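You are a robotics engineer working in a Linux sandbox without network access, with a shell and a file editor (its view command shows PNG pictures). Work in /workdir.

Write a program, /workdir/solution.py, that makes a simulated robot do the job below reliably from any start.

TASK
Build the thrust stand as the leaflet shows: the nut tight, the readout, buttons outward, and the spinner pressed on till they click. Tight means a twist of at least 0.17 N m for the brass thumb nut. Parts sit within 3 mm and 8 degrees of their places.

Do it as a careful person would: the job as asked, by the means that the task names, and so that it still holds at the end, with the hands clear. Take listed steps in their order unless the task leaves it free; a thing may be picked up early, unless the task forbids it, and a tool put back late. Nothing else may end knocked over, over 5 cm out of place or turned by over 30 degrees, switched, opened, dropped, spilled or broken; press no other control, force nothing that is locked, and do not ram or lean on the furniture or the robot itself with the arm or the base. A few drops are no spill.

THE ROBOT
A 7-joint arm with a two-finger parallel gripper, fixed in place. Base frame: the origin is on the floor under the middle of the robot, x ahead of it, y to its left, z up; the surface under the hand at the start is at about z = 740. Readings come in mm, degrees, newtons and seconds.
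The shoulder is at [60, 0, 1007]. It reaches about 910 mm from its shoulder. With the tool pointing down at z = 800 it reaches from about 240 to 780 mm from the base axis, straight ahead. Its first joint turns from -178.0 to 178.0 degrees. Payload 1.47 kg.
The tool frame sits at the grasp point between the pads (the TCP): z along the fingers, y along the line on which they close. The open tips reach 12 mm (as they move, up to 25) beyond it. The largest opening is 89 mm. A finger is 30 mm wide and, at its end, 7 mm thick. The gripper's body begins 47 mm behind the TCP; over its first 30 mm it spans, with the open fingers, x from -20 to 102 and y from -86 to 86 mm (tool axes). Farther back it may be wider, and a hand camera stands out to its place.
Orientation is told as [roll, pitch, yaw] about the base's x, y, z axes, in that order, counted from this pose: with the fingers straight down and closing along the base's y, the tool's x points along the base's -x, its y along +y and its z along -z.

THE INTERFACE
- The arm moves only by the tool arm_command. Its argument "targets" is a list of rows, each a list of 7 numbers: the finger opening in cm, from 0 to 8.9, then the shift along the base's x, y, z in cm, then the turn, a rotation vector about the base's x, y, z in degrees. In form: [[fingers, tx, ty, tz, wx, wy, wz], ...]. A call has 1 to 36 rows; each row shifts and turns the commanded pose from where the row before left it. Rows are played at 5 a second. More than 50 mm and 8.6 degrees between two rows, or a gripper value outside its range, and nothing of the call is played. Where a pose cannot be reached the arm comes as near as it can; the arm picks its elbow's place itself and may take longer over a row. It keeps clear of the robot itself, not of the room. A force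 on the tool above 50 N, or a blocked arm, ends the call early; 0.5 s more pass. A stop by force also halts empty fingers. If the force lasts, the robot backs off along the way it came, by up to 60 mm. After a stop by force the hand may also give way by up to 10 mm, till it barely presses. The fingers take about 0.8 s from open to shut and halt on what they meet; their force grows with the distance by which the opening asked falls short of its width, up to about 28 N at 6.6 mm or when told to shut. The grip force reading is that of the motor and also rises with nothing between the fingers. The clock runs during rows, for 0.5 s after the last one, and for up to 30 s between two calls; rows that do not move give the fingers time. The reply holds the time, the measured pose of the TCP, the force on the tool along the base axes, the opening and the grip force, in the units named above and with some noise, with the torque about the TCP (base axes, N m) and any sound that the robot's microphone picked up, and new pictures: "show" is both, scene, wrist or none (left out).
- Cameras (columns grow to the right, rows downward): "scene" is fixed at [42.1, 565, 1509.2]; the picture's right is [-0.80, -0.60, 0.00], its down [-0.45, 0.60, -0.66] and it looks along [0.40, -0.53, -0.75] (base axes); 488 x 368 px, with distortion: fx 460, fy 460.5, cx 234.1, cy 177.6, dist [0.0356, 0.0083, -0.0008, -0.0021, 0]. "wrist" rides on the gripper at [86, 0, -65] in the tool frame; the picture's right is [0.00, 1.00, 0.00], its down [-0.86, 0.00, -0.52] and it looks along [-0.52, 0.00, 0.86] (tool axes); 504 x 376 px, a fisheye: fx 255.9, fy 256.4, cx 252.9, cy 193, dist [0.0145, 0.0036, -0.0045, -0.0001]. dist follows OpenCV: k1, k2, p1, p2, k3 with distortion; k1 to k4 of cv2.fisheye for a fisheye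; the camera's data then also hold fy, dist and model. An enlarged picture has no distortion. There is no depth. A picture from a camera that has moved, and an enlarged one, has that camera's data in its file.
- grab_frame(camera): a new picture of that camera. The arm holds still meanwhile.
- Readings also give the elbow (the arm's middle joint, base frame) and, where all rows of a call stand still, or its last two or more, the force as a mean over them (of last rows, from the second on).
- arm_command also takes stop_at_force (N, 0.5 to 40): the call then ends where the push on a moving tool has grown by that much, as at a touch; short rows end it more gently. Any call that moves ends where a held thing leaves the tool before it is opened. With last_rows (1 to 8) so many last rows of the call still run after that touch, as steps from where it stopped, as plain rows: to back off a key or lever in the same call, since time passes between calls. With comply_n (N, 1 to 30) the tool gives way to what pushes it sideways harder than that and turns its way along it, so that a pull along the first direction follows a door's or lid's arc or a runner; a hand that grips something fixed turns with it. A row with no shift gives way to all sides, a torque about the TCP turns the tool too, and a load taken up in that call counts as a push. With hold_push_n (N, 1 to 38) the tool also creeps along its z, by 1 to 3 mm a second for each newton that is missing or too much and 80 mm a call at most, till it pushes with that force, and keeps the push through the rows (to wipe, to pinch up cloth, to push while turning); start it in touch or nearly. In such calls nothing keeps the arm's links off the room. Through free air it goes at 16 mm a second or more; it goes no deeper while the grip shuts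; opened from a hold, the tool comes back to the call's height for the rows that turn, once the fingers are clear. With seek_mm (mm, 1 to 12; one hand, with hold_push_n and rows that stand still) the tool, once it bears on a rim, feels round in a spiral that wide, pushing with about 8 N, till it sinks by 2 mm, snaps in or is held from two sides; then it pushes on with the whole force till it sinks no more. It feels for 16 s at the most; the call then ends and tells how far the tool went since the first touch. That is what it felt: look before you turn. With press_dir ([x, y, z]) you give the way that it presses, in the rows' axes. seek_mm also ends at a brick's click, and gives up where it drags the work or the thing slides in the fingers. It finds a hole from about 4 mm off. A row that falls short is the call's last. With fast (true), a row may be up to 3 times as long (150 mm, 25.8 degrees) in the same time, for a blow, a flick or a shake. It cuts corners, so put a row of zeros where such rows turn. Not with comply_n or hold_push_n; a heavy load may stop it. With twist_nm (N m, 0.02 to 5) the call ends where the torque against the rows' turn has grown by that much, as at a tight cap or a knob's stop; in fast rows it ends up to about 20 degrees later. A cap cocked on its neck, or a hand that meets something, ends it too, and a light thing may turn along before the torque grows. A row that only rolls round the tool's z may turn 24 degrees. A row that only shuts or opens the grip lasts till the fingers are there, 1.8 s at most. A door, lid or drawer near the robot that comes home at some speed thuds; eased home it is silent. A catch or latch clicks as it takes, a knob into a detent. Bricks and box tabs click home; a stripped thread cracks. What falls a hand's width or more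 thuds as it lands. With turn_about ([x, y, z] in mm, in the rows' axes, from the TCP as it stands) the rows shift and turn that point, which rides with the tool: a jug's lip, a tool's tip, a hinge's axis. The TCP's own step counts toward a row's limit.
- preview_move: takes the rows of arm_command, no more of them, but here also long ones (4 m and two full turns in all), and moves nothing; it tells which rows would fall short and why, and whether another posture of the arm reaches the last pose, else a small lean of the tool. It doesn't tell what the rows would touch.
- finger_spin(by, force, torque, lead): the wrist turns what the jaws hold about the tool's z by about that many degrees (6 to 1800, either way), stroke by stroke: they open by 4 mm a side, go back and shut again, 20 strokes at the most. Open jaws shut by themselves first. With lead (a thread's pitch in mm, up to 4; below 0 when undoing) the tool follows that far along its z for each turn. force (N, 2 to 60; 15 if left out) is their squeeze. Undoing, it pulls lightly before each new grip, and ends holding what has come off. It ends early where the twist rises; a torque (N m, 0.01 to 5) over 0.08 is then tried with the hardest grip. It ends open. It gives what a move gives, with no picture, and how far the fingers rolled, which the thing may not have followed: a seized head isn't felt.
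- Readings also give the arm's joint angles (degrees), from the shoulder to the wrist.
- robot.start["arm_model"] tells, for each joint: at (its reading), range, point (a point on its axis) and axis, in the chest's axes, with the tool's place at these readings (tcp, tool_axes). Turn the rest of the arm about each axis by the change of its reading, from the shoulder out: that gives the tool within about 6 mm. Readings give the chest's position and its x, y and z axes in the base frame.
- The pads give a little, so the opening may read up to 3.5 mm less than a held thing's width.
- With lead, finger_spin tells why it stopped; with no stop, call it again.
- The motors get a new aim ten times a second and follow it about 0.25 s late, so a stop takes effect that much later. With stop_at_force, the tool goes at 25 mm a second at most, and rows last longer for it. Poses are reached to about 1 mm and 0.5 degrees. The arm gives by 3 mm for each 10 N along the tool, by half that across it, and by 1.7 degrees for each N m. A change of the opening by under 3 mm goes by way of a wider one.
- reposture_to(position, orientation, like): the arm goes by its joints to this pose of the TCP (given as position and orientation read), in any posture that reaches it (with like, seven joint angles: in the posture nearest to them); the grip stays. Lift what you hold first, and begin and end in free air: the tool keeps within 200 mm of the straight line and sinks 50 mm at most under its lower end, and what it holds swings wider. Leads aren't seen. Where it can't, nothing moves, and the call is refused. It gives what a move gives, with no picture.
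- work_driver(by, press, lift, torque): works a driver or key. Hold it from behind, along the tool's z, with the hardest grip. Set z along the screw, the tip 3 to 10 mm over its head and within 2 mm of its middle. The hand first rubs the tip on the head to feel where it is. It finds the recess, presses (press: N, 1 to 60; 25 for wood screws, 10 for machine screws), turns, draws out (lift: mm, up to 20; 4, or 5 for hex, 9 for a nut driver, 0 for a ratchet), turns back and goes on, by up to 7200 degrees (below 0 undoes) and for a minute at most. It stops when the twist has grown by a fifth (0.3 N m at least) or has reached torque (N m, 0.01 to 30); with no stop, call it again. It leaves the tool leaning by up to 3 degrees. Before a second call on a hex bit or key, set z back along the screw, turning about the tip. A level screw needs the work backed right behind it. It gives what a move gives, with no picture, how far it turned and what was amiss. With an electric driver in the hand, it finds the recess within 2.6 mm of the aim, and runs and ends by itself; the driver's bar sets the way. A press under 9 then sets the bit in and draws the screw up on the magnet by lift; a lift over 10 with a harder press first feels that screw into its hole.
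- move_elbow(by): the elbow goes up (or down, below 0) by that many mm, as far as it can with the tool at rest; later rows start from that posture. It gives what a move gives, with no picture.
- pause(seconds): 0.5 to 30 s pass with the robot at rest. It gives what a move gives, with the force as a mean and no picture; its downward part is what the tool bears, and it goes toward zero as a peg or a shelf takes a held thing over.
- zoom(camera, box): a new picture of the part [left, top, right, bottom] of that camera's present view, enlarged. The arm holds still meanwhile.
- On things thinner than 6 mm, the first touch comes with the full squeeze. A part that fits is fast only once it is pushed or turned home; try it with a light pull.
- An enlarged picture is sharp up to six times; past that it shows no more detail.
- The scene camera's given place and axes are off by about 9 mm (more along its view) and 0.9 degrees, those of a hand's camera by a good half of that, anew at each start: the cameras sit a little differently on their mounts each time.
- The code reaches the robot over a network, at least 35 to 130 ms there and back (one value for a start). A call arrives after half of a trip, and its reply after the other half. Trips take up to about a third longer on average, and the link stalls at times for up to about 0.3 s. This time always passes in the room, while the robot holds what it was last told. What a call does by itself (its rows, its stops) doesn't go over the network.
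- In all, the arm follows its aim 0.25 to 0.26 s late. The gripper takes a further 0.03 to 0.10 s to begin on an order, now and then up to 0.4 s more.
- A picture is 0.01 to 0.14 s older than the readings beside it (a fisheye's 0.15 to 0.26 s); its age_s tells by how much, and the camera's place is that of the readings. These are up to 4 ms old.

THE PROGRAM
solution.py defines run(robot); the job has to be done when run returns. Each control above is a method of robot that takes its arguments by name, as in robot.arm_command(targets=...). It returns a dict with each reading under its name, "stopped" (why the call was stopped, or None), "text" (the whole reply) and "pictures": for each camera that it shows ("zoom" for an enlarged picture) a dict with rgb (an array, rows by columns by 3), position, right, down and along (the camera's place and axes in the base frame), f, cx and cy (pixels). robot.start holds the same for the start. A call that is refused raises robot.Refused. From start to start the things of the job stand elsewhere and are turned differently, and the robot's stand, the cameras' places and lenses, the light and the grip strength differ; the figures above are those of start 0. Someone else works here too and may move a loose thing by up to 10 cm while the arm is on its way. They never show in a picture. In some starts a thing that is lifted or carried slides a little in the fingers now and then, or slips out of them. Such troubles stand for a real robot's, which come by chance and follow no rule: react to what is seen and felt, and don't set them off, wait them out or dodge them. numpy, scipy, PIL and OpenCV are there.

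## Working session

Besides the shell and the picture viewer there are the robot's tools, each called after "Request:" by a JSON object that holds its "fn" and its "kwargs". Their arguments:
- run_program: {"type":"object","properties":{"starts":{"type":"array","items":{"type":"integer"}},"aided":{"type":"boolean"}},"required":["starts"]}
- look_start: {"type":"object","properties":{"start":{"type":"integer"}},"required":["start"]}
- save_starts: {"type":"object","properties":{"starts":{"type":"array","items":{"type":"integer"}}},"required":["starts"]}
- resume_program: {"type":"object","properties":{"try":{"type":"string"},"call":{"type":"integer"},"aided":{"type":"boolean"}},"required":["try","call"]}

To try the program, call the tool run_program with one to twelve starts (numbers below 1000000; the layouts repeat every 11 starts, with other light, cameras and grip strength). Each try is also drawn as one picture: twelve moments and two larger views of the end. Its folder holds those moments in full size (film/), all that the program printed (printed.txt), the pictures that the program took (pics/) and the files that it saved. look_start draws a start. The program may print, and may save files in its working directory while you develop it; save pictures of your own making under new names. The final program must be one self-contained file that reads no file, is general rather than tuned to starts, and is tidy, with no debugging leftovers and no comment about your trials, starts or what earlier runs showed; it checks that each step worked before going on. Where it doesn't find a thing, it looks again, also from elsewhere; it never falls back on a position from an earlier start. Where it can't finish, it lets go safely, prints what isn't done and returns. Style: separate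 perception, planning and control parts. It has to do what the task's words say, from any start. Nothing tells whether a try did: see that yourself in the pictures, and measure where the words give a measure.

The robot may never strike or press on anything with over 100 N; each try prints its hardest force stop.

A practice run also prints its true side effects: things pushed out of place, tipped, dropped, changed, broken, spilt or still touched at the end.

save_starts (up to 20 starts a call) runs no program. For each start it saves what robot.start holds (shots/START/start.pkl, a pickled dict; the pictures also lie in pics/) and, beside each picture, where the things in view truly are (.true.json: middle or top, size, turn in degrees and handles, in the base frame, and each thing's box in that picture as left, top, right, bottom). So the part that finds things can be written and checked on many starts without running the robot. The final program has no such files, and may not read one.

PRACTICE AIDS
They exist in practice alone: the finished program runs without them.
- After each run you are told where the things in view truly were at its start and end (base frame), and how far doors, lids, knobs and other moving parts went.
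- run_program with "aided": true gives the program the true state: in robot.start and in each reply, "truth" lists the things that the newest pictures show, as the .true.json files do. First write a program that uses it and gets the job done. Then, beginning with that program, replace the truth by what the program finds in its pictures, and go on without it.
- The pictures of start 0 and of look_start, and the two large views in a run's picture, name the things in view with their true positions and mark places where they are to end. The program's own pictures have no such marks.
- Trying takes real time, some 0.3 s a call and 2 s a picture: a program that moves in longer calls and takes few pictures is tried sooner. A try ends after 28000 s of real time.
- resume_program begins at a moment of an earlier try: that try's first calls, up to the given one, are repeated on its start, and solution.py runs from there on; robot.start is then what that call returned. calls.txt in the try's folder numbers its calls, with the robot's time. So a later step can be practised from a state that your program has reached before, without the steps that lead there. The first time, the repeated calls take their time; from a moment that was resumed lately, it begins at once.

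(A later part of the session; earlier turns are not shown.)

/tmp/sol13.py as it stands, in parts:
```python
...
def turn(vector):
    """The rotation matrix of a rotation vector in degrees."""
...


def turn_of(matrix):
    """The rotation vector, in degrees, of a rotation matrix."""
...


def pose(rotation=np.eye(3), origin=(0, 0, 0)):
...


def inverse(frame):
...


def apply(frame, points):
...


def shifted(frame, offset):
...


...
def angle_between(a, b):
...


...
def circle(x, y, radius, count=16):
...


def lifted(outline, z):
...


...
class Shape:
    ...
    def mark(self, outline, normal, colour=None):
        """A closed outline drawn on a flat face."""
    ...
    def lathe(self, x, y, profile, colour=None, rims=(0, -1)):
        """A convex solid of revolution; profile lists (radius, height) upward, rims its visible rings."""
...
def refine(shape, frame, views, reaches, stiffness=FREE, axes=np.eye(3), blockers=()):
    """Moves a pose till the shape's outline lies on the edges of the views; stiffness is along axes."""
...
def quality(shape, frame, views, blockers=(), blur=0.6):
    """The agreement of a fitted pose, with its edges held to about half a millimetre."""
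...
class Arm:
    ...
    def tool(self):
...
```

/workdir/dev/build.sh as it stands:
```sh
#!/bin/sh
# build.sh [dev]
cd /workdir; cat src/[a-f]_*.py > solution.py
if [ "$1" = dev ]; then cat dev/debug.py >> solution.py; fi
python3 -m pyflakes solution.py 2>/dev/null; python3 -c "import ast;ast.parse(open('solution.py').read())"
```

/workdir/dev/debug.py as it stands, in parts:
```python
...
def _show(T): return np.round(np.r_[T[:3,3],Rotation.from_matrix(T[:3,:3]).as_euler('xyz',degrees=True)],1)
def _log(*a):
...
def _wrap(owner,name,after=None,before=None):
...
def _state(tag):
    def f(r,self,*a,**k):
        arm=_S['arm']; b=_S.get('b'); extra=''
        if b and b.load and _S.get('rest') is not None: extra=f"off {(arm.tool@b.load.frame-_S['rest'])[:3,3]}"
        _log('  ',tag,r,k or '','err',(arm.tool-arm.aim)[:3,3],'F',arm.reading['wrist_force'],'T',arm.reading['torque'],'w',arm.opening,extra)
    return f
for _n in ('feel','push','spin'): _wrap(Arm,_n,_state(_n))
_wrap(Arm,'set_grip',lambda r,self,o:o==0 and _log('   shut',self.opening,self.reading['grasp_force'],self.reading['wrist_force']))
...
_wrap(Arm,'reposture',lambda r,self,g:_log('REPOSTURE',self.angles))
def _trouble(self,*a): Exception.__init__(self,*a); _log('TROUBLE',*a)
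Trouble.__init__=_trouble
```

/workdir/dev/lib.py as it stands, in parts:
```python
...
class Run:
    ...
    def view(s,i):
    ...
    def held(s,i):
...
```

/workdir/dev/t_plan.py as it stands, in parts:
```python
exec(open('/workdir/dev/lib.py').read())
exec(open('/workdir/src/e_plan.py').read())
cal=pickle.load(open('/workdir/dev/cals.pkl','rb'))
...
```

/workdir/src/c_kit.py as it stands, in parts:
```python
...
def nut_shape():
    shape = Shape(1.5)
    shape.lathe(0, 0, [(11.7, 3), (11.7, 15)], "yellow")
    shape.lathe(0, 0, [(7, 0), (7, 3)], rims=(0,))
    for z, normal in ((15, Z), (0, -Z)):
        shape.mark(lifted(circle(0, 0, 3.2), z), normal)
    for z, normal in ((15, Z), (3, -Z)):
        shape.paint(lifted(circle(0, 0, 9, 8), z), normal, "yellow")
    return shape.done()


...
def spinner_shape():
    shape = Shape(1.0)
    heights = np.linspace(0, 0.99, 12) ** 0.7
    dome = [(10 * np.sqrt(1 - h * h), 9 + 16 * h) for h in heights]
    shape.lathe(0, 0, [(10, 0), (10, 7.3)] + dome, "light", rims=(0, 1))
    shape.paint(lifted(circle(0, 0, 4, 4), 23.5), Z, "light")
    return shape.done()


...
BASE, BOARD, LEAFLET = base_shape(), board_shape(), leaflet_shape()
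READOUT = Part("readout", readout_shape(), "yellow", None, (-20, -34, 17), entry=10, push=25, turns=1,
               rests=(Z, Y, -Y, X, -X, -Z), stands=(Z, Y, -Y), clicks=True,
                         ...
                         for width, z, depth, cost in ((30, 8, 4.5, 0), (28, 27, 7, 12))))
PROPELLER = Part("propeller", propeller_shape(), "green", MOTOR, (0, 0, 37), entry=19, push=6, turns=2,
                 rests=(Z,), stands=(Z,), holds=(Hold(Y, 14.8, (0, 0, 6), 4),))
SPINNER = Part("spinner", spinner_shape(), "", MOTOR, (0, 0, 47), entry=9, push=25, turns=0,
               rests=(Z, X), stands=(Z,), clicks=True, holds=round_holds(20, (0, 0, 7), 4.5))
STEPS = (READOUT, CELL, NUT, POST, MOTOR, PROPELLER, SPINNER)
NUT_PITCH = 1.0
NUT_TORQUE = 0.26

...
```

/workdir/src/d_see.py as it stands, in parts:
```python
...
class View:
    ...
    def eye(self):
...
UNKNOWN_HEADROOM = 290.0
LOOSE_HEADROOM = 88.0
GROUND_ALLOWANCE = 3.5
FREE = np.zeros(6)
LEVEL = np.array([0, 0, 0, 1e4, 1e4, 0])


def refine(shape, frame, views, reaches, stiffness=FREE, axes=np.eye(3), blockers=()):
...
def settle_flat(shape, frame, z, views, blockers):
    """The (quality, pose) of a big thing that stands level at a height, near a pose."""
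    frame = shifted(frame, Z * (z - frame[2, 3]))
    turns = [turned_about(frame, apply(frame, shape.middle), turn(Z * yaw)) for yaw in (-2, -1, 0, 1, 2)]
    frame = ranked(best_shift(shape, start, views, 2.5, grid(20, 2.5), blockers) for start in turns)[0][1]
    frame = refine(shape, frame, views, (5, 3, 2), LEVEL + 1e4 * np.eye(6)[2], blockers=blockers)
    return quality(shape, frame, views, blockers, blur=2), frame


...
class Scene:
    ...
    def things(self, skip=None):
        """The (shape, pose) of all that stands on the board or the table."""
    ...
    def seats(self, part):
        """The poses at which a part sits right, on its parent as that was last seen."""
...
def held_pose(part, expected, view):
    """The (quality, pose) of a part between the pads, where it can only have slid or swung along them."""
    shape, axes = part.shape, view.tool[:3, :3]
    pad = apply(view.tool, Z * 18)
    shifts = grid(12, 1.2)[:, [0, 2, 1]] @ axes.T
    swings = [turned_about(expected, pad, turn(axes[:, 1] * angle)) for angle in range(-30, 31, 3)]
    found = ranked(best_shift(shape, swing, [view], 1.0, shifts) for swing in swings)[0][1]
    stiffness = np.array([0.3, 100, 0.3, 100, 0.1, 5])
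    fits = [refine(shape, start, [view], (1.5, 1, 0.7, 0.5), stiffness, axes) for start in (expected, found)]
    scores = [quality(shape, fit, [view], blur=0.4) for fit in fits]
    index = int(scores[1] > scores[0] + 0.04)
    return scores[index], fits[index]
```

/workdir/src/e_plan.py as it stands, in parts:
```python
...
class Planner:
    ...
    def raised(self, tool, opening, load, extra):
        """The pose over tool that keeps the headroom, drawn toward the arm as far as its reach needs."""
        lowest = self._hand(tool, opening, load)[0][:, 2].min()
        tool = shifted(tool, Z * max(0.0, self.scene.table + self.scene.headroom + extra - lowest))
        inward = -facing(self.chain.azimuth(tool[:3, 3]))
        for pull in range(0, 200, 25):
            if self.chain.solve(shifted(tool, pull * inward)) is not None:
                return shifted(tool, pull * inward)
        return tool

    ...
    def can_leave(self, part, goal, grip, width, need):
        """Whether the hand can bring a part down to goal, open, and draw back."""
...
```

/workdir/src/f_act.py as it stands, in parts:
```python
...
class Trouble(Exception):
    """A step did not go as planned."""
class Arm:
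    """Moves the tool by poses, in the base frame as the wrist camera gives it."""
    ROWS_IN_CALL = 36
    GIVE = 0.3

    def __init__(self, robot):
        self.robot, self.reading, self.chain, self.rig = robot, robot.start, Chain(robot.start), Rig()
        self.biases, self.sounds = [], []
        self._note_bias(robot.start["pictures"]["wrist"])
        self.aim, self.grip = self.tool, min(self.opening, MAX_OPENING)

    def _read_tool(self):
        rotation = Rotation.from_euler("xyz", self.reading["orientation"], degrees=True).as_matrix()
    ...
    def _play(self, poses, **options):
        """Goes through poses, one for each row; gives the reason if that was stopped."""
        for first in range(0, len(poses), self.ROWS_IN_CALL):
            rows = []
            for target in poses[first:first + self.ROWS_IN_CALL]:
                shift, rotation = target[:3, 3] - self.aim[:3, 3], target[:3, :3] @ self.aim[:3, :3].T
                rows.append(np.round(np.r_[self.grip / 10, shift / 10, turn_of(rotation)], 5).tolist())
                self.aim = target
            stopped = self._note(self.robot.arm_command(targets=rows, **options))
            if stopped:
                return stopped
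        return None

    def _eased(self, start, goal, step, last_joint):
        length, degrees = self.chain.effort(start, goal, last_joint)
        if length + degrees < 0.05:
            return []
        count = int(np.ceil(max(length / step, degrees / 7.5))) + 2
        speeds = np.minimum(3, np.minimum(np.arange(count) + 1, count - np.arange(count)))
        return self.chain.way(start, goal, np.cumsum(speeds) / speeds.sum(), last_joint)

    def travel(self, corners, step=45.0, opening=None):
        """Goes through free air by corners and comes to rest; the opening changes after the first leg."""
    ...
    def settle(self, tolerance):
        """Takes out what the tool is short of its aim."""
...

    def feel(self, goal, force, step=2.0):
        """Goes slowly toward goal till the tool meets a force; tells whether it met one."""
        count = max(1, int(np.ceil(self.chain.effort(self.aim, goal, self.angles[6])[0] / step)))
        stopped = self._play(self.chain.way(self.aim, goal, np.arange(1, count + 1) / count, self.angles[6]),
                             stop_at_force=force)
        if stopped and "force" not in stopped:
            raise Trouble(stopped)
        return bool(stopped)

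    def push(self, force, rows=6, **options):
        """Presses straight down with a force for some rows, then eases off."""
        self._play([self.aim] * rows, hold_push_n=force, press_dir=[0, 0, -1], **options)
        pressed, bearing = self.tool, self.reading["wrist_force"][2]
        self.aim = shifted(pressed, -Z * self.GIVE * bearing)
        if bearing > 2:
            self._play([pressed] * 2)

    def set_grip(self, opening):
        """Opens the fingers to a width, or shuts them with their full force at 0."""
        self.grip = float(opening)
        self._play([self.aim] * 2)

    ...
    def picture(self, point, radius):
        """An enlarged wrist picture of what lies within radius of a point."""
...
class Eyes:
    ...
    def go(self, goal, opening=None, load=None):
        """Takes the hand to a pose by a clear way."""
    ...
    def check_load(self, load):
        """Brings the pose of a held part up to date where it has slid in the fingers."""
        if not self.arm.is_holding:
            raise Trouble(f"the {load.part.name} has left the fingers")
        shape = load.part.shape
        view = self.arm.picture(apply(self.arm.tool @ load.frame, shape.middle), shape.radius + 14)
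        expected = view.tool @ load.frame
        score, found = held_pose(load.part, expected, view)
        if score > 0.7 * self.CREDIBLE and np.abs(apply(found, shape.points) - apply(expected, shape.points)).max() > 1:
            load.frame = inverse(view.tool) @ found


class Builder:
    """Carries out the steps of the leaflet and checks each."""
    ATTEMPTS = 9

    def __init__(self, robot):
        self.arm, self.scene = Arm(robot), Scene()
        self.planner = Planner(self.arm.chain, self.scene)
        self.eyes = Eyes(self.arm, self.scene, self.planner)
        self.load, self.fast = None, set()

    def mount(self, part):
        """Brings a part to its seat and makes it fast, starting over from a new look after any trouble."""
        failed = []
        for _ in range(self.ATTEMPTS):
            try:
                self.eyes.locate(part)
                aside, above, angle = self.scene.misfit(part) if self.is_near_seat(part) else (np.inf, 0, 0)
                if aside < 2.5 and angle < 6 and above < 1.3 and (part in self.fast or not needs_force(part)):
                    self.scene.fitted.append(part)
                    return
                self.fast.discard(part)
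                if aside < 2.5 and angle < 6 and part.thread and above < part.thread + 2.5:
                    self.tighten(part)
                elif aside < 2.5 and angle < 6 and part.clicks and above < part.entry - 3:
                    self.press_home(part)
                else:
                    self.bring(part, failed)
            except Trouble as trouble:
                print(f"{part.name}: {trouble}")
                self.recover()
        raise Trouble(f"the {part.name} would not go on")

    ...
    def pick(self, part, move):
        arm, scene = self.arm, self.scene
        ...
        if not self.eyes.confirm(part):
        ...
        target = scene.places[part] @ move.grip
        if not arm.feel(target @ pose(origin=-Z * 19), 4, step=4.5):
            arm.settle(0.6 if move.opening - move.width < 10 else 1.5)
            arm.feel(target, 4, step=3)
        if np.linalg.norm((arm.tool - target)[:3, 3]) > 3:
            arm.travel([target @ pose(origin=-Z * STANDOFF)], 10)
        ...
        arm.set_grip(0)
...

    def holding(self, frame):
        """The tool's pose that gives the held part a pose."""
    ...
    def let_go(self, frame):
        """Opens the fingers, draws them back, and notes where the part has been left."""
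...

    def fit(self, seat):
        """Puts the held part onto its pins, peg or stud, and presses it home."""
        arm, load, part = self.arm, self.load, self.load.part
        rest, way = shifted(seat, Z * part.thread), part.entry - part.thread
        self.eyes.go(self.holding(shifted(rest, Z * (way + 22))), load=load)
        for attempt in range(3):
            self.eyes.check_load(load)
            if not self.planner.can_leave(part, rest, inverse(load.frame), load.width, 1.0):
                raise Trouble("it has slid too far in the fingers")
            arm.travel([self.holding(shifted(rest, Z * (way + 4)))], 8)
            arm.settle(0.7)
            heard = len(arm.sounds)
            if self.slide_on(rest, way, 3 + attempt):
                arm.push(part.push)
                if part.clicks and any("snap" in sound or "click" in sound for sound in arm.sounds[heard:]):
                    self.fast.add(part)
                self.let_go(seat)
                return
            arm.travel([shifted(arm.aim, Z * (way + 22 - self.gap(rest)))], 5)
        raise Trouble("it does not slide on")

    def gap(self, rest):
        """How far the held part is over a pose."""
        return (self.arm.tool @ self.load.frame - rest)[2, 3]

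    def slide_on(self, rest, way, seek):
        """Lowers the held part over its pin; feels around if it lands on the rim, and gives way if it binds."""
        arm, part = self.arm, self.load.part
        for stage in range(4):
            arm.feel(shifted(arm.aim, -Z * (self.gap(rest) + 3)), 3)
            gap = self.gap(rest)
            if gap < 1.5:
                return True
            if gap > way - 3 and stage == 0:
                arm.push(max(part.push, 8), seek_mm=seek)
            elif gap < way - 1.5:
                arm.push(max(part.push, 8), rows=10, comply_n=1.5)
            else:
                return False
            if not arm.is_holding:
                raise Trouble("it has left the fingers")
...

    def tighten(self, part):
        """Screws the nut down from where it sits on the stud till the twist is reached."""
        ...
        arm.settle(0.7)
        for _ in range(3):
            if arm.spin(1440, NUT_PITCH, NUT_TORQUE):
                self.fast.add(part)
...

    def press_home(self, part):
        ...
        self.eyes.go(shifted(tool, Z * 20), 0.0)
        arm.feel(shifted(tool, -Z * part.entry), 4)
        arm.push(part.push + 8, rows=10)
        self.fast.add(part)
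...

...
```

View /tmp/m.png

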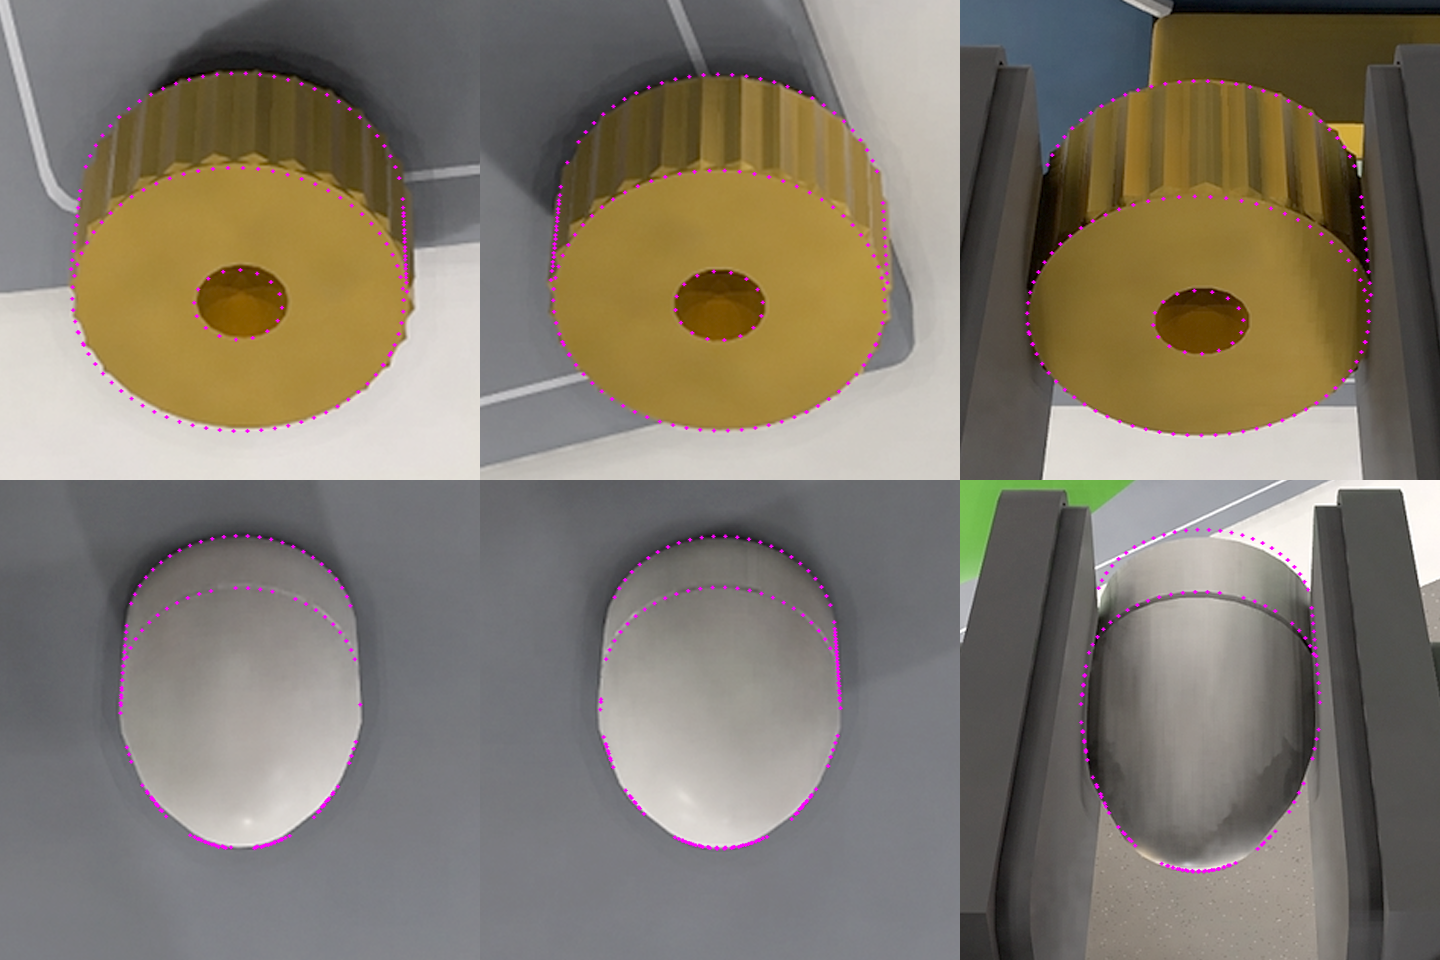

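```bash
cd /workdir && python3 - <<'EOF'
import re
s=open('src/c_kit.py').read()
s=s.replace('''    shape.lathe(0, 0, [(11.7, 3), (11.7, 15)], "yellow")
    shape.lathe(0, 0, [(7, 0), (7, 3)], rims=(0,))
    for z, normal in ((15, Z), (0, -Z)):
        shape.mark(lifted(circle(0, 0, 3.2), z), normal)
    for z, normal in ((15, Z), (3, -Z)):''','''    shape.lathe(0, 0, [(11.8, 4), (11.8, 14.3), (11.5, 15)], "yellow")
    shape.lathe(0, 0, [(7, 0), (7, 4)], rims=(0,))
    for z, normal in ((15, Z), (0, -Z)):
        shape.mark(lifted(circle(0, 0, 3.2), z), normal)
    for z, normal in ((15, Z), (4, -Z)):''')
s=s.replace('''    shape.lathe(0, 0, [(10, 0), (10, 7.3)] + dome, "light", rims=(0, 1))''','''    shape.lathe(0, 0, [(9.8, 0), (10, 7.9)] + dome, "light", rims=(0, 1))''')
open('src/c_kit.py','w').write(s)
EOF
cat > /tmp/a.py <<'EOF'
exec(open('/workdir/dev/lib.py').read())
r=Run('013_start0')
for st,reaches in ((np.array([.02,1,.02,1,.02,1]),(2,1.5,1,1,.7,.7)),(np.array([.02,1,.02,1,.2,1]),(2,1.5,1.5,1.2,1,1)),(np.array([.05,.3,.05,.3,.05,.3]),(2,1.5,1.5,1.2,1,1))):
  for i in (77,108,141,190,219,240,251,271,317,348,411):
    v=r.view(i); p,T=r.held(i); sh=p.shape; axes=v.tool[:3,:3]
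    F=refine(sh,T,[v],reaches,st,axes); d=inverse(v.tool)
    print(i,p.name.ljust(12),apply(d@F,sh.middle)-apply(d@T,sh.middle),turn_of((d@F@inverse(d@T))[:3,:3]),round(quality(sh,F,[v],blur=.3),2),round(quality(sh,T,[v],blur=.3),2))
  print()
EOF
OMP_NUM_THREADS=1 timeout 560 python3 /tmp/a.py
```

```text
77 readout      [0.27 0.2  0.01] [-0.08 -0.01  0.52] 0.76 0.51
108 load cell    [-0.69 -0.01  1.15] [0.03 1.34 0.28] 0.57 0.37
141 thumb nut    [-1.24  0.19  0.29] [ 0.12 -0.43  0.  ] 0.6 0.22
190 motor post   [ 0.54  0.16 -0.57] [-0.08 -0.34  0.07] 0.52 0.49
219 motor        [-0.82  0.1   1.2 ] [-0.12  2.49  0.09] 0.45 0.32
240 motor        [-0.78  0.09  1.16] [-0.09  2.43  0.09] 0.49 0.35
251 motor        [-0.78  0.1   1.16] [-0.11  2.43  0.09] 0.46 0.34
271 motor        [-0.78  0.09  1.16] [-0.1   2.4   0.08] 0.48 0.35
317 motor        [-0.57  0.13  0.88] [-0.04 -0.14  0.07] 0.46 0.4
348 propeller    [-0.65 -0.05 -0.02] [-0.03  0.03 -0.31] 0.49 0.4
411 spinner      [-0.57 -0.17 -1.43] [-0.01 -0.4   0.  ] 0.53 0.07

77 readout      [0.26 0.2  0.01] [-0.07 -0.02  0.54] 0.76 0.51
108 load cell    [-0.75 -0.01  1.2 ] [0.04 1.29 0.28] 0.57 0.37
141 thumb nut    [-1.16  0.19  0.23] [ 0.15 -0.28  0.  ] 0.6 0.22
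190 motor post   [ 0.42  0.18 -0.4 ] [-0.1  -0.24  0.08] 0.53 0.49
219 motor        [-0.36  0.13  0.7 ] [-0.11  1.85  0.06] 0.45 0.32
240 motor        [-0.33  0.12  0.68] [-0.12  1.82  0.06] 0.48 0.35
251 motor        [-0.45  0.13  0.8 ] [-0.12  1.94  0.06] 0.46 0.34
271 motor        [-0.44  0.13  0.79] [-0.12  1.92  0.06] 0.47 0.35
317 motor        [-0.43  0.14  0.69] [-0.08 -0.18  0.08] 0.47 0.4
348 propeller    [-0.62 -0.06 -0.04] [-0.06  0.01 -0.32] 0.5 0.4
411 spinner      [-1.92 -0.23 -0.49] [-0.04  0.13 -0.  ] 0.56 0.07

77 readout      [0.26 0.19 0.01] [-0.05 -0.02  0.58] 0.76 0.51
108 load cell    [-0.68 -0.01  1.15] [0.11 1.36 0.3 ] 0.57 0.37
141 thumb nut    [-1.15  0.18  0.21] [ 0.39 -0.42  0.  ] 0.6 0.22
190 motor post   [ 0.43  0.17 -0.41] [-0.11 -0.25  0.16] 0.53 0.49
219 motor        [-0.79  0.11  1.14] [-0.15  2.45  0.16] 0.46 0.32
240 motor        [-0.67  0.11  1.03] [-0.13  2.31  0.17] 0.5 0.35
251 motor        [-0.74  0.11  1.09] [-0.14  2.38  0.16] 0.47 0.34
271 motor        [-0.74  0.11  1.09] [-0.13  2.36  0.14] 0.48 0.35
317 motor        [-0.32  0.14  0.57] [-0.07 -0.28  0.16] 0.46 0.4
348 propeller    [-0.6  -0.06 -0.05] [-0.16  0.02 -0.34] 0.5 0.4
411 spinner      [-0.89 -0.28 -1.18] [ 0.05 -0.06  0.  ] 0.54 0.07
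```

```bash
cd /workdir && python3 - <<'EOF'
def sub(path,pairs):
    s=open(path).read()
    for a,b in pairs:
        assert s.count(a)==1,(path,s.count(a),a)
        s=s.replace(a,b)
    open(path,'w').write(s)
open('dev/sub.py','w').write('''def sub(path,pairs):
    s=open(path).read()
    for a,b in pairs:
        assert s.count(a)==1,(path,s.count(a),a)
        s=s.replace(a,b)
    open(path,'w').write(s)
def between(path,a,b,new):
    s=open(path).read(); assert s.count(a)==1,(s.count(a),a); i=s.index(a); j=s.index(b,i+1) if b else len(s)
    open(path,'w').write(s[:i]+new+s[j:])
''')
exec(open('dev/sub.py').read())
sub('src/c_kit.py',[('(-20, -34, 17), entry=10','(-20, -34, 17.5), entry=9.5'),('MOTOR, (0, 0, 37), entry=19','MOTOR, (0, 0, 37.7), entry=18.5'),('MOTOR, (0, 0, 47), entry=9','MOTOR, (0, 0, 48.2), entry=8')])
sub('src/d_see.py',[('''    stiffness = np.array([0.3, 100, 0.3, 100, 0.1, 5])
    fits = [refine(shape, start, [view], (1.5, 1, 0.7, 0.5), stiffness, axes) for start in (expected, found)]
''','''    stiffness = np.array([0.05, 0.5, 0.05, 0.5, 0.05, 0.5])
    fits = [refine(shape, start, [view], (2, 1.5, 1.5, 1.2, 1, 1), stiffness, axes) for start in (expected, found)]
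'''),('LOOSE_HEADROOM = 88.0\n','LOOSE_HEADROOM = 88.0\nCARRY_HEADROOM = 44.0\n'),
('LEVEL = np.array([0, 0, 0, 1e4, 1e4, 0])\n','LEVEL = np.array([0, 0, 0, 1e4, 1e4, 0])\nSLIDING = np.array([0, 0, 1e4, 1e4, 1e4, 0])\n'),
('LEVEL + 1e4 * np.eye(6)[2]','SLIDING')])
sub('src/e_plan.py',[('''        tool = shifted(tool, Z * max(0.0, self.scene.table + self.scene.headroom + extra - lowest))
''','''        headroom = CARRY_HEADROOM if load else self.scene.headroom
        tool = shifted(tool, Z * max(0.0, self.scene.table + headroom + extra - lowest))
''')])
p='src/f_act.py'
sub(p,[('    GIVE = 0.3\n','')])
between(p,'''        if stopped:
            raise Trouble(stopped)
        self.settle(2.5)''','    def feel(','''        if stopped:
            raise Trouble(stopped)
        self._correct_aim()

    def _correct_aim(self):
        """Learns by how much the robot's own aim differs from this one; small differences are mostly friction."""
        tool = self.tool
        shift, rotation = (tool - self.aim)[:3, 3], turn_of(tool[:3, :3] @ self.aim[:3, :3].T)
        share = 1.0 if np.linalg.norm(shift) > 4 or np.linalg.norm(rotation) > 2 else 0.35
        self.aim = pose(turn(share * rotation) @ self.aim[:3, :3], self.aim[:3, 3] + share * shift)

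''')
between(p,'    def push(','    def set_grip(','''    def push(self, force, rows=8):
        """Presses straight down with a force, giving way to all sides, then eases off."""
        for newtons, count in ((force, rows), (1, 4)):
            self._play([self.aim] * count, hold_push_n=newtons, press_dir=[0, 0, -1], comply_n=1.5)
        self.aim = self.tool

    def seek(self, width, force):
        """Feels around under light pressure till the held part drops onto its pin."""
        self._play([self.aim] * 6, hold_push_n=force, press_dir=[0, 0, -1], seek_mm=width)

''')
sub(p,[('''        if not arm.feel(target @ pose(origin=-Z * 19), 4, step=4.5):
            arm.settle(0.6 if move.opening - move.width < 10 else 1.5)
            arm.feel(target, 4, step=3)
        if np.linalg.norm((arm.tool - target)[:3, 3]) > 3:''','''        arm.feel(target, 4, step=4)
        if np.linalg.norm((arm.tool - target)[:3, 3]) > 3.5:'''),
('''        arm.settle(0.7)
        for _ in range(3):
            if arm.spin''','''        for _ in range(3):
            if arm.spin'''),
('''.max() > 1:
            load.frame = inverse(view.tool) @ found
''','''.max() > 1:
            load.frame = inverse(view.tool) @ found

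    def check_base(self, load):
        """Follows small shifts of the base, as seen past the held part."""
        scene = self.scene
        view = self.arm.picture(apply(scene.base, 20 * Z), 105)
        blockers = scene.things(load.part)[1:] + [(load.part.shape, view.tool @ load.frame)]
        base = refine(BASE, scene.base, [view], (2.5, 1.5, 1, 0.8), SLIDING, blockers=blockers)
        if quality(BASE, base, [view], blockers) < self.CREDIBLE:
            raise Trouble("the base is no longer where it was")
        scene.base = base
''')])
between(p,'    def fit(self, seat):','    def tighten(','''    def fit(self, seat):
        """Puts the held part onto its pins, peg or stud, and presses it home."""
        arm, load, part = self.arm, self.load, self.load.part
        self.eyes.go(self.holding(shifted(seat, Z * (part.entry + 20))), load=load)
        self.eyes.check_base(load)
        seat = min(self.scene.seats(part), key=lambda other: angle_between(other[:3, 0], seat[:3, 0]))
        rest = shifted(seat, Z * part.thread)
        for seek in (3, 4, 5):
            self.eyes.check_load(load)
            if not self.planner.can_leave(part, rest, inverse(load.frame), load.width, 1.0):
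                raise Trouble("it has slid too far in the fingers")
            arm.travel([self.holding(shifted(seat, Z * (part.entry + 5)))], 8)
            if self.slide_on(rest, seek):
                self.let_go(seat)
                return
            arm.travel([shifted(arm.aim, Z * (part.entry + 20 - self.gap(seat)))], 5)
        raise Trouble("it does not slide on")

    def gap(self, frame):
        """How far the held part is over a pose."""
        if not self.arm.is_holding:
            raise Trouble("it has left the fingers")
        return (self.arm.tool @ self.load.frame - frame)[2, 3]

    def slide_on(self, rest, seek):
        """Lowers the held part to rest, feeling around if it lands on a rim; tells whether it got there."""
        arm, part = self.arm, self.load.part
        heard, on = len(arm.sounds), min(4.0, (part.entry - part.thread) / 2)
        arm.feel(self.holding(shifted(rest, -Z * 4)), 4)
        if self.gap(rest) > 1:
            arm.push(SLIDING_FORCE, 6 + int(self.gap(rest) / 3))
        if self.gap(rest) > on:
            arm.seek(seek, max(part.push, SLIDING_FORCE))
            arm.push(SLIDING_FORCE)
        if self.gap(rest) > on:
            return False
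        if part.clicks and not self.has_clicked(part, heard):
            arm.push(part.push)
            self.has_clicked(part, heard)
        return True

    def has_clicked(self, part, since):
        if any("snap" in sound or "click" in sound for sound in self.arm.sounds[since:]):
            self.fast.add(part)
        return part in self.fast

''')
sub('src/c_kit.py',[('NUT_PITCH = 1.0\n','SLIDING_FORCE = 9.0\nNUT_PITCH = 1.0\n')])
sub(p,[('''        arm.feel(shifted(tool, -Z * part.entry), 4)
        arm.push(part.push + 8, rows=10)''','''        arm.feel(shifted(tool, -Z * part.entry), 4)
        arm.push(part.push + 10, 10)'''),('above < 1.3 and','above < 1.6 and')])
sub('dev/debug.py',[("('feel','push','spin')","('feel','push','spin','seek')"),("_log('  ',tag,r,k or '','err'","_log('  ',tag,r,a if tag=='push' else '','err'"),
("def _trouble(","""def _cb(self,load): _S['base0']=self.scene.base
_wrap(Eyes,'check_base',lambda r,self,load:_log(' base',_show(self.scene.base),(self.scene.base-_S['base0'])[:2,3],_S['q']),_cb)
_wrap(_G,'quality',lambda r,*a,**k:_S.update(q=round(r,2)))
def _trouble(""")])
EOF
dev/build.sh dev
```

```text
(no output)
```

Request:
{"fn": "run_program", "kwargs": {"starts": [1,2,3,4]}}

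```text
start 1: the program ran to its end; ended at 812 s after 266 calls; force stops 0; side effects: none; picture: runs/015_start1/film.png
truly, at the start (base frame, mm): thrust stand base middle [530.0, 181.0, 778.0], turned -92.0 degrees; load cell middle [412.0, 133.0, 763.0], turned -135.0 degrees; motor post middle [640.0, 424.0, 783.0], turned 135.0 degrees; test motor middle [688.0, -63.0, 776.0], turned 119.0 degrees; green test propeller middle [612.0, -2.0, 757.0], turned -77.0 degrees; brass thumb nut middle [722.0, 300.0, 747.0], turned 30.0 degrees; spinner cap middle [564.0, -115.0, 752.0], turned -14.0 degrees; readout module middle [433.0, 430.0, 758.0], turned -77.0 degrees; grey work board middle [560.0, 180.0, 749.0], turned -92.0 degrees
truly, at the end (base frame, mm): thrust stand base middle [530.0, 181.0, 778.0], turned -92.0 degrees; load cell middle [552.0, 189.0, 791.0], turned -92.0 degrees; motor post middle [552.0, 194.0, 818.0], turned 89.0 degrees; test motor middle [524.0, 71.0, 762.0], turned 9.0 degrees; green test propeller middle [612.0, -2.0, 757.0], turned -77.0 degrees; brass thumb nut middle [553.0, 220.0, 803.0], turned 142.0 degrees; spinner cap middle [564.0, -115.0, 752.0], turned -14.0 degrees; readout module middle [496.0, 203.0, 776.0], turned -93.0 degrees; grey work board middle [560.0, 180.0, 749.0], turned -92.0 degrees; thrust stand leaflet middle [880.0, 131.0, 873.0], turned -98.0 degrees; folded orange t-shirt middle [553.0, -265.0, 771.0], turned -89.0 degrees; folded orange t-shirt middle [562.0, -272.0, 750.0], turned -91.0 degrees
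 0 0 at [ 0.  0. 45.]
[1022   632 #211]  confirm True [549.  111.3 764.    0.    0.   -9.1] [0.59 0.66 0.7 ]
[1025   636 #212]    feel False  err [ 0.62  0.43 -0.84] F [0.3, 0.1, 0.3] T [0.0, -0.01, 0.02] w 45.6 
[1027   637 #213]    shut 28.2 27.9 [-0.2, -0.5, 0.5]
[1037   646 #216]  base [528.1 181.5 748.2  -0.   -0.  -92. ] [-0.17 -0.38] 0.52
[1040   646 #217]  held 217 0.5 0.38 shift [ 0.21 -0.04  0.14] turn [-0.99 -0.29  0.63]
[1042   648 #218]    start off [ 0.99  1.56 13.73] [ 26.  12.  -9. 111.   2.  57.  18.]
[1044   651 #219]    feel False  err [ 0.6   0.21 -1.47] F [0.4, -0.7, -1.1] T [-0.02, -0.04, 0.05] w 28.2 off [ 0.41  0.36 -5.47]
[1060   664 #226] inspect motor False [550.  157.  856.    0.    0.   87.5] False False [0. 0. 0.]
[1075   674 #230]  sight motor 0.42 [ 550.6   76.1  763.3  178.9  -90.  -168.3] 228
[1093   687 #234] inspect motor True [ 550.4   75.8  763.8  178.9  -87.4 -169.2] [0.57 0.5 ] [232, 234] 
[1104   687 #234] move NONE
[1104   687 #234] TROUBLE there is no way to take it
motor: there is no way to take it
[1124   709 #239] inspect motor True [ 550.3   75.8  763.9 -179.6  -87.4 -170.6] [0.5 0.6] [237, 239] 
[1132   709 #239] move NONE
[1132   709 #239] TROUBLE there is no way to take it
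motor: there is no way to take it
[1147   727 #244] inspect motor True [ 550.3   75.6  763.6  175.6  -87.1 -165.9] [0.58 0.49] [242, 244] 
[1155   727 #244] move NONE
[1155   727 #244] TROUBLE there is no way to take it
motor: there is no way to take it
[1170   744 #249] inspect motor True [ 550.3   75.8  763.5  176.9  -87.1 -167.1] [0.48 0.59] [247, 249] 
[1178   744 #249] move NONE
[1178   744 #249] TROUBLE there is no way to take it
motor: there is no way to take it
[1195   761 #254] inspect motor True [ 550.3   76.   763.8 -176.8  -87.5 -173.4] [0.59 0.51] [252, 254] 
[1204   761 #254] move NONE
[1204   761 #254] TROUBLE there is no way to take it
motor: there is no way to take it
[1224   780 #259] inspect motor True [ 550.3   76.1  764.  -179.1  -87.4 -171.1] [0.48 0.58] [257, 259] 
[1234   780 #259] move NONE
[1234   780 #259] TROUBLE there is no way to take it
motor: there is no way to take it
[1253   799 #264] inspect motor True [ 550.3   75.9  763.8 -179.6  -87.4 -170.6] [0.59 0.51] [262, 264] 
[1262   799 #264] move NONE
[1262   799 #264] TROUBLE there is no way to take it
motor: there is no way to take it
[1272   811 #265] TROUBLE the motor would not go on
Stopped: the motor would not go on.
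Not done: motor, propeller, spinner

start 2: the program ran to its end; ended at 961 s after 339 calls; force stops 1, the hardest at 50 N; side effects: none; picture: runs/015_start2/film.png
truly, at the start (base frame, mm): thrust stand base middle [556.0, 230.0, 778.0], turned -87.0 degrees; load cell middle [567.0, 465.0, 763.0], turned 85.0 degrees; motor post middle [399.0, 169.0, 751.0], turned -163.0 degrees; test motor middle [493.0, 6.0, 776.0], turned -159.0 degrees; green test propeller middle [656.0, 56.0, 757.0], turned -72.0 degrees; brass thumb nut middle [558.0, 375.0, 755.0], turned -153.0 degrees; spinner cap middle [622.0, -72.0, 752.0], turned 172.0 degrees; readout module middle [493.0, 438.0, 758.0], turned -27.0 degrees; folded orange t-shirt middle [553.0, -215.0, 771.0], turned -89.0 degrees; grey work board middle [586.0, 232.0, 749.0], turned -87.0 degrees
truly, at the end (base frame, mm): thrust stand base middle [556.0, 230.0, 778.0], turned -87.0 degrees; load cell middle [577.0, 239.0, 791.0], turned -86.0 degrees; motor post middle [580.0, 207.0, 831.0], turned -86.0 degrees; test motor middle [580.0, 207.0, 884.0], turned -86.0 degrees; green test propeller middle [580.0, 207.0, 899.0], turned -87.0 degrees; brass thumb nut middle [575.0, 271.0, 803.0], turned 30.0 degrees; spinner cap middle [622.0, -72.0, 752.0], turned 172.0 degrees; readout module middle [521.0, 248.0, 776.0], turned -87.0 degrees; folded orange t-shirt middle [553.0, -215.0, 771.0], turned -89.0 degrees; folded orange t-shirt middle [562.0, -222.0, 750.0], turned -91.0 degrees; grey work board middle [586.0, 232.0, 749.0], turned -87.0 degrees; orange club t-shirt middle [879.0, -190.0, 775.0]
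57 -0.39  0.33]
[1050   648 #241] inspect motor True [581.  208.  855.8  -0.    0.   93.9] [0.65 0.67] [239, 241] [ 0.73 -0.01  0.12]
[1061   658 #245] inspect propeller True [656.7  56.4 751.6   0.    0.  108.4] [0.69 0.64] [243, 245] 
[1061   658 #245] move propeller FIT 14.8 32.8 tilt 0 0 at [ 0.  0. 27.]
[1069   666 #248]  confirm True [656.9  56.4 751.8   0.    0.  108.4] [0.68 0.64 0.7 ]
[1072   670 #249]    feel False  err [-2.03 -0.22  0.8 ] F [0.3, -0.1, 0.6] T [-0.02, -0.01, 0.01] w 32.7 
[1074   671 #250]    shut 15.4 28.1 [3.0, 0.2, -0.5]
[1090   679 #253]  base [556.5 230.5 748.    0.   -0.  -86.6] [ 0.15 -0.41] 0.51
[1093   679 #254]  held 254 0.45 0.44 shift [-0.16  0.   -0.5 ] turn [-0.15  0.41 -0.01]
[1096   682 #255]    start off [-0.34 -0.91 23.64] [ 14.  18.   9.  97.  -3.  65. -70.]
[1103   685 #256]    feel True  err [0. 0. 0.] F [-1.0, -1.1, -0.3] T [-0.02, 0.04, -0.01] w 15.4 off [-0.09 -0.01  0.33]
[1120   697 #263] inspect propeller True [580.9 208.3 894.    0.   -0.   93.3] [0.67 0.6 ] [261, 263] [0.26 0.5  0.01]
[1120   697 #263] inspect spinner False [819.7 468.4 756.9 -83.5 -77.9 169.4] False False 
[1146   716 #269]  sight spinner 0.41 [599.3 158.8 754.7  90.  -78.   90.9] 265
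[1146   716 #269] inspect spinner False [599.3 158.8 754.7  90.  -78.   90.9] False False 
[1152   716 #269]  sight spinner 0.36 [686.2 492.4 739.2   3.5 -78.  -90. ] 265
[1187   753 #276] inspect spinner False [686.2 492.4 739.2   3.5 -78.  -90. ] False False 
[1259   794 #296]  sight spinner 0.38 [ 434.4  466.5  742.1  -30.7  -67.  -145.1] 278
[1306   828 #302] inspect spinner False [ 434.4  466.5  742.1  -30.7  -67.  -145.1] False False 
[1315   828 #302]  sight spinner 0.35 [468.3 -15.8 748.4  90.  -89.9  91.8] 278
[1340   848 #306] inspect spinner False [468.3 -15.8 748.4  90.  -89.9  91.8] False False 
[1347   848 #306]  sight spinner 0.31 [725.2  -3.8 740.2 -12.8 -17.2   2.3] 278
[1385   875 #313] inspect spinner False [725.2  -3.8 740.2 -12.8 -17.2   2.3] False False 
[1453   912 #332]  sight spinner 0.45 [815.  452.7 744.8   4.4  11.9  -0.1] 315
[1454   912 #332] inspect spinner False [815.  452.7 744.8   4.4  11.9  -0.1] False False 
[1464   912 #332]  sight spinner 0.4 [478.7 -17.5 745.6   4.7 -18.4   0.3] 315
[1508   950 #338] inspect spinner False [478.7 -17.5 745.6   4.7 -18.4   0.3] False False 
[1515   950 #338]  sight spinner 0.39 [ 433.7  465.3  742.4  -22.1  -66.  -144.2] 315
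Stopped: the spinner is not to be found.
Not done: spinner

start 3: the program ran to its end; ended at 1012 s after 351 calls; force stops 0; side effects: none; picture: runs/015_start3/film.png
truly, at the start (base frame, mm): thrust stand base middle [554.0, 227.0, 778.0], turned -89.0 degrees; load cell middle [538.0, 396.0, 763.0], turned -87.0 degrees; motor post middle [699.0, 342.0, 783.0], turned 153.0 degrees; test motor middle [712.0, 23.0, 776.0], turned 132.0 degrees; green test propeller middle [647.0, 48.0, 757.0], turned -74.0 degrees; brass thumb nut middle [468.0, 532.0, 747.0], turned -87.0 degrees; spinner cap middle [699.0, 78.0, 760.0], turned 177.0 degrees; readout module middle [437.0, 324.0, 757.0], turned 0.0 degrees; grey work board middle [584.0, 227.0, 749.0], turned -89.0 degrees
truly, at the end (base frame, mm): thrust stand base middle [554.0, 227.0, 778.0], turned -89.0 degrees; load cell middle [576.0, 235.0, 791.0], turned -89.0 degrees; motor post middle [576.0, 203.0, 831.0], turned 180.0 degrees; test motor middle [576.0, 203.0, 884.0], turned 179.0 degrees; green test propeller middle [577.0, 203.0, 899.0], turned -102.0 degrees; brass thumb nut middle [576.0, 267.0, 803.0], turned -65.0 degrees; spinner cap middle [576.0, 203.0, 917.0], turned 162.0 degrees; readout module middle [520.0, 246.0, 776.0], turned -89.0 degrees; grey work board middle [584.0, 227.0, 749.0], turned -89.0 degrees; thrust stand leaflet middle [888.0, 241.0, 873.0], turned -83.0 degrees
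584   905 #310] move spinner FIT 20 38.0 tilt 0 0 at [ 0.  0. 27.]
[1593   911 #313]  confirm True [609.9  29.6 747.4  -0.    0.  -27.4] [0.63 0.62 0.59]
[1597   915 #314]    feel False  err [-0.64  0.47  0.28] F [-0.2, -0.4, -0.1] T [0.02, 0.01, -0.01] w 38.5 
[1599   916 #315]    shut 19.9 27.9 [-0.8, -0.3, 0.0]
[1613   924 #318]  base [553.9 227.9 747.7   0.   -0.  -88.9] [-0.28  0.04] 0.54
[1615   924 #319]  held 319 0.79 0.03 shift [17.06  0.13  1.88] turn [  0.   -31.14   0.  ]
[1620   927 #320]    start off [ 0.21  0.13 13.51] [ 42.  -0. -19. 134. -33.  21.  51.]
[1624   929 #321]    feel True  err [0. 0. 0.] F [0.4, 0.7, 1.5] T [-0.01, -0.05, -0.01] w 19.1 off [-0.09 -0.17 11.21]
[1638   932 #323]    push None (9.0, 9) err [0. 0. 0.] F [0.2, -0.4, 0.8] T [-0.02, 0.01, 0.02] w 19.1 off [-0.61 -0.26  5.3 ]
[1715   950 #324]    seek None  err [ 3.2  2.  -0.3] F [-1.0, -0.8, 7.6] T [-0.01, -0.15, 0.0] w 19.1 off [2.77 1.97 5.25]
[1730   953 #326]    push None (9.0,) err [0. 0. 0.] F [-1.4, -0.1, 2.4] T [0.0, -0.05, -0.01] w 19.1 off [1.32 0.66 5.14]
[1740   956 #328]  held 328 0.62 0.55 shift [ 3.32 -0.24 -1.47] turn [0.23 9.98 0.12]
[1744   958 #329]    start off [ 0.13  0.45 11.72] [ 40.   2. -16. 127. -14.  33.  33.]
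[1752   960 #330]    feel True  err [0. 0. 0.] F [-0.6, -0.1, 1.2] T [0.01, 0.0, 0.01] w 19.1 off [0.93 0.25 6.46]
[1766   963 #332]    push None (9.0, 8) err [0. 0. 0.] F [0.3, 0.3, 2.5] T [0.05, -0.04, 0.03] w 19.1 off [0.5  0.2  6.24]
[1836   980 #333]    seek None  err [ 1.6  0.4 -1.5] F [-0.9, -0.2, 8.3] T [-0.08, -0.12, -0.01] w 19.1 off [2.34 0.61 5.06]
[1849   984 #335]    push None (9.0,) err [0. 0. 0.] F [-0.2, 0.5, 2.4] T [0.02, -0.08, 0.03] w 19.1 off [0.37 0.16 6.23]
[1856   986 #337]  held 337 0.68 0.65 shift [-1.46 -0.09  2.49] turn [ 0.18 -2.45  0.09]
[1859   989 #338]    start off [-0.09  0.18 12.61] [ 39.   1. -14. 128. -18.  30.  37.]
[1863   991 #339]    feel True  err [0. 0. 0.] F [0.0, -0.3, 0.4] T [0.01, -0.01, -0.02] w 19.1 off [0.48 0.54 3.9 ]
[1873   994 #341]    push None (9.0, 7) err [0. 0. 0.] F [-0.1, -0.1, 2.5] T [0.02, -0.01, 0.05] w 19.1 off [ 0.96 -0.06  3.49]
[1879   996 #342]    note  snap [38.6, 2.7, -15.0, 131.5, -24.1, 22.8, 42.8] 18.7
[1884   998 #343]    push None (25,) err [0. 0. 0.] F [0.9, 0.8, 3.5] T [0.06, -0.16, 0.01] w 18.3 off [ 0.2   0.04 -4.44]
[1901  1010 #350] inspect spinner True [576.9 203.8 904.4  -0.    0.    0.7] [0.66 0.76] [348, 350] [1.07 0.8  0.  ]
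The thrust stand is built.

start 4: the program ran to its end; ended at 690 s after 245 calls; force stops 0; side effects: none; picture: runs/015_start4/film.png
truly, at the start (base frame, mm): thrust stand base middle [483.0, 261.0, 778.0], turned -91.0 degrees; load cell middle [580.0, 489.0, 763.0], turned -70.0 degrees; motor post middle [467.0, 444.0, 783.0], turned 2.0 degrees; test motor middle [387.0, 421.0, 776.0], turned 35.0 degrees; green test propeller middle [568.0, 79.0, 757.0], turned -76.0 degrees; brass thumb nut middle [650.0, 401.0, 755.0], turned -27.0 degrees; spinner cap middle [474.0, 371.0, 760.0], turned 4.0 degrees; readout module middle [448.0, 537.0, 756.0], turned 58.0 degrees; grey work board middle [513.0, 260.0, 749.0], turned -91.0 degrees
truly, at the end (base frame, mm): thrust stand base middle [483.0, 261.0, 778.0], turned -91.0 degrees; load cell middle [505.0, 269.0, 791.0], turned -92.0 degrees; motor post middle [504.0, 237.0, 831.0], turned -1.0 degrees; test motor middle [504.0, 237.0, 884.0], turned -1.0 degrees; green test propeller middle [504.0, 237.0, 899.0], turned -90.0 degrees; brass thumb nut middle [506.0, 301.0, 803.0], turned 93.0 degrees; spinner cap middle [504.0, 237.0, 917.0], turned -54.0 degrees; readout module middle [449.0, 282.0, 776.0], turned -92.0 degrees; grey work board middle [513.0, 260.0, 749.0], turned -91.0 degrees; thrust stand leaflet middle [812.0, 337.0, 873.0], turned -88.0 degrees
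1.8  -0.    0.  103.3] [0.63 0.65] [189, 191] 
[ 935   580 #191] move propeller FIT 14.8 32.8 tilt 0 0 at [ 0.  0. 27.]
[ 942   586 #194]  confirm True [568.   78.1 751.9   0.   -0.  103.3] [0.62 0.62 0.71]
[ 945   590 #195]    feel False  err [ 0.28  0.03 -0.2 ] F [-0.6, -0.3, 0.2] T [-0.01, -0.01, -0.02] w 32.4 
[ 947   591 #196]    shut 15.0 28.3 [-0.4, 0.3, -0.2]
[ 959   598 #199]  base [483.  260.4 748.1   0.   -0.  -91.6] [ 0.17 -0.12] 0.49
[ 962   598 #200]  held 200 0.38 0.35 shift [ 0.15  0.04 -0.6 ] turn [-0.14  0.24  0.09]
[ 965   601 #201]    start off [ 0.17 -0.11 24.31] [ 18.   8.  11. 112.  -2.  61. -59.]
[ 972   604 #202]    feel True  err [0. 0. 0.] F [0.6, 0.4, 0.3] T [0.02, 0.02, 0.01] w 15.0 off [-0.18 -0.51  0.31]
[ 987   616 #209] inspect propeller True [504.  236.  893.8  -0.    0.   88.4] [0.66 0.55] [207, 209] [0.44 0.4  0.02]
[1001   627 #213] inspect spinner True [473.5 370.  747.4  -0.   -0.    0.7] [0.62 0.61] [211, 213] 
[1001   627 #213] move spinner FIT 20 38.0 tilt 0 0 at [ 0.  0. 27.]
[1008   632 #216]  confirm True [473.5 370.1 747.3  -0.   -0.    0.4] [0.62 0.61 0.67]
[1011   636 #217]    feel False  err [-0.31  0.06 -1.08] F [0.2, 0.1, 0.0] T [-0.02, 0.02, -0.01] w 37.5 
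[1012   637 #218]    shut 20.4 27.9 [-0.7, 0.4, 0.2]
[1025   645 #221]  base [482.7 260.2 748.1   0.   -0.  -91.6] [-0.24 -0.19] 0.55
[1027   645 #222]  held 222 0.41 0.36 shift [-0.68  0.16 -0.12] turn [ 0.05 -0.03  0.  ]
[1030   647 #223]    start off [ 0.    0.27 12.48] [ 12.   8.  17. 112.  -2.  61.   1.]
[1033   650 #224]    feel True  err [0. 0. 0.] F [0.5, -0.9, 0.9] T [-0.04, 0.03, 0.0] w 20.4 off [0.67 0.05 0.58]
[1039   652 #225]    note  snap [11.8, 8.7, 17.0, 113.9, -3.3, 56.4, 2.1] 20.4
[1043   653 #226]    push None (25,) err [0. 0. 0.] F [1.8, 1.2, 2.6] T [0.11, -0.14, 0.01] w 20.4 off [-0.19 -0.72 -2.62]
[1045   655 #227]    note  pop [11.9, 8.8, 17.0, 113.5, -3.1, 58.4, 2.1] 29.4
[1057   665 #233] inspect spinner True [503.8 235.8 905.6  -0.   -0.  -61.2] [0.67 0.75] [231, 233] [0.63 1.7  0.  ]
[1057   665 #233] PRESS HOME
[1064   673 #236]    feel True  err [0. 0. 0.] F [-0.3, 0.2, 1.1] T [0.02, 0.01, 0.01] w 0.0 
[1069   675 #237]    note  snap [6.9, 7.4, 21.9, 111.5, -3.4, 59.9, -58.1] 0.0
[1072   677 #238]    push None (35, 10) err [0. 0. 0.] F [0.6, -0.1, 3.7] T [-0.03, -0.01, 0.01] w 0.0 
[1087   688 #244] inspect spinner True [504.2 236.6 904.3  -0.   -0.  -60.8] [0.73 0.65] [242, 244] [0.37 0.44 0.  ]
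The thrust stand is built.
```

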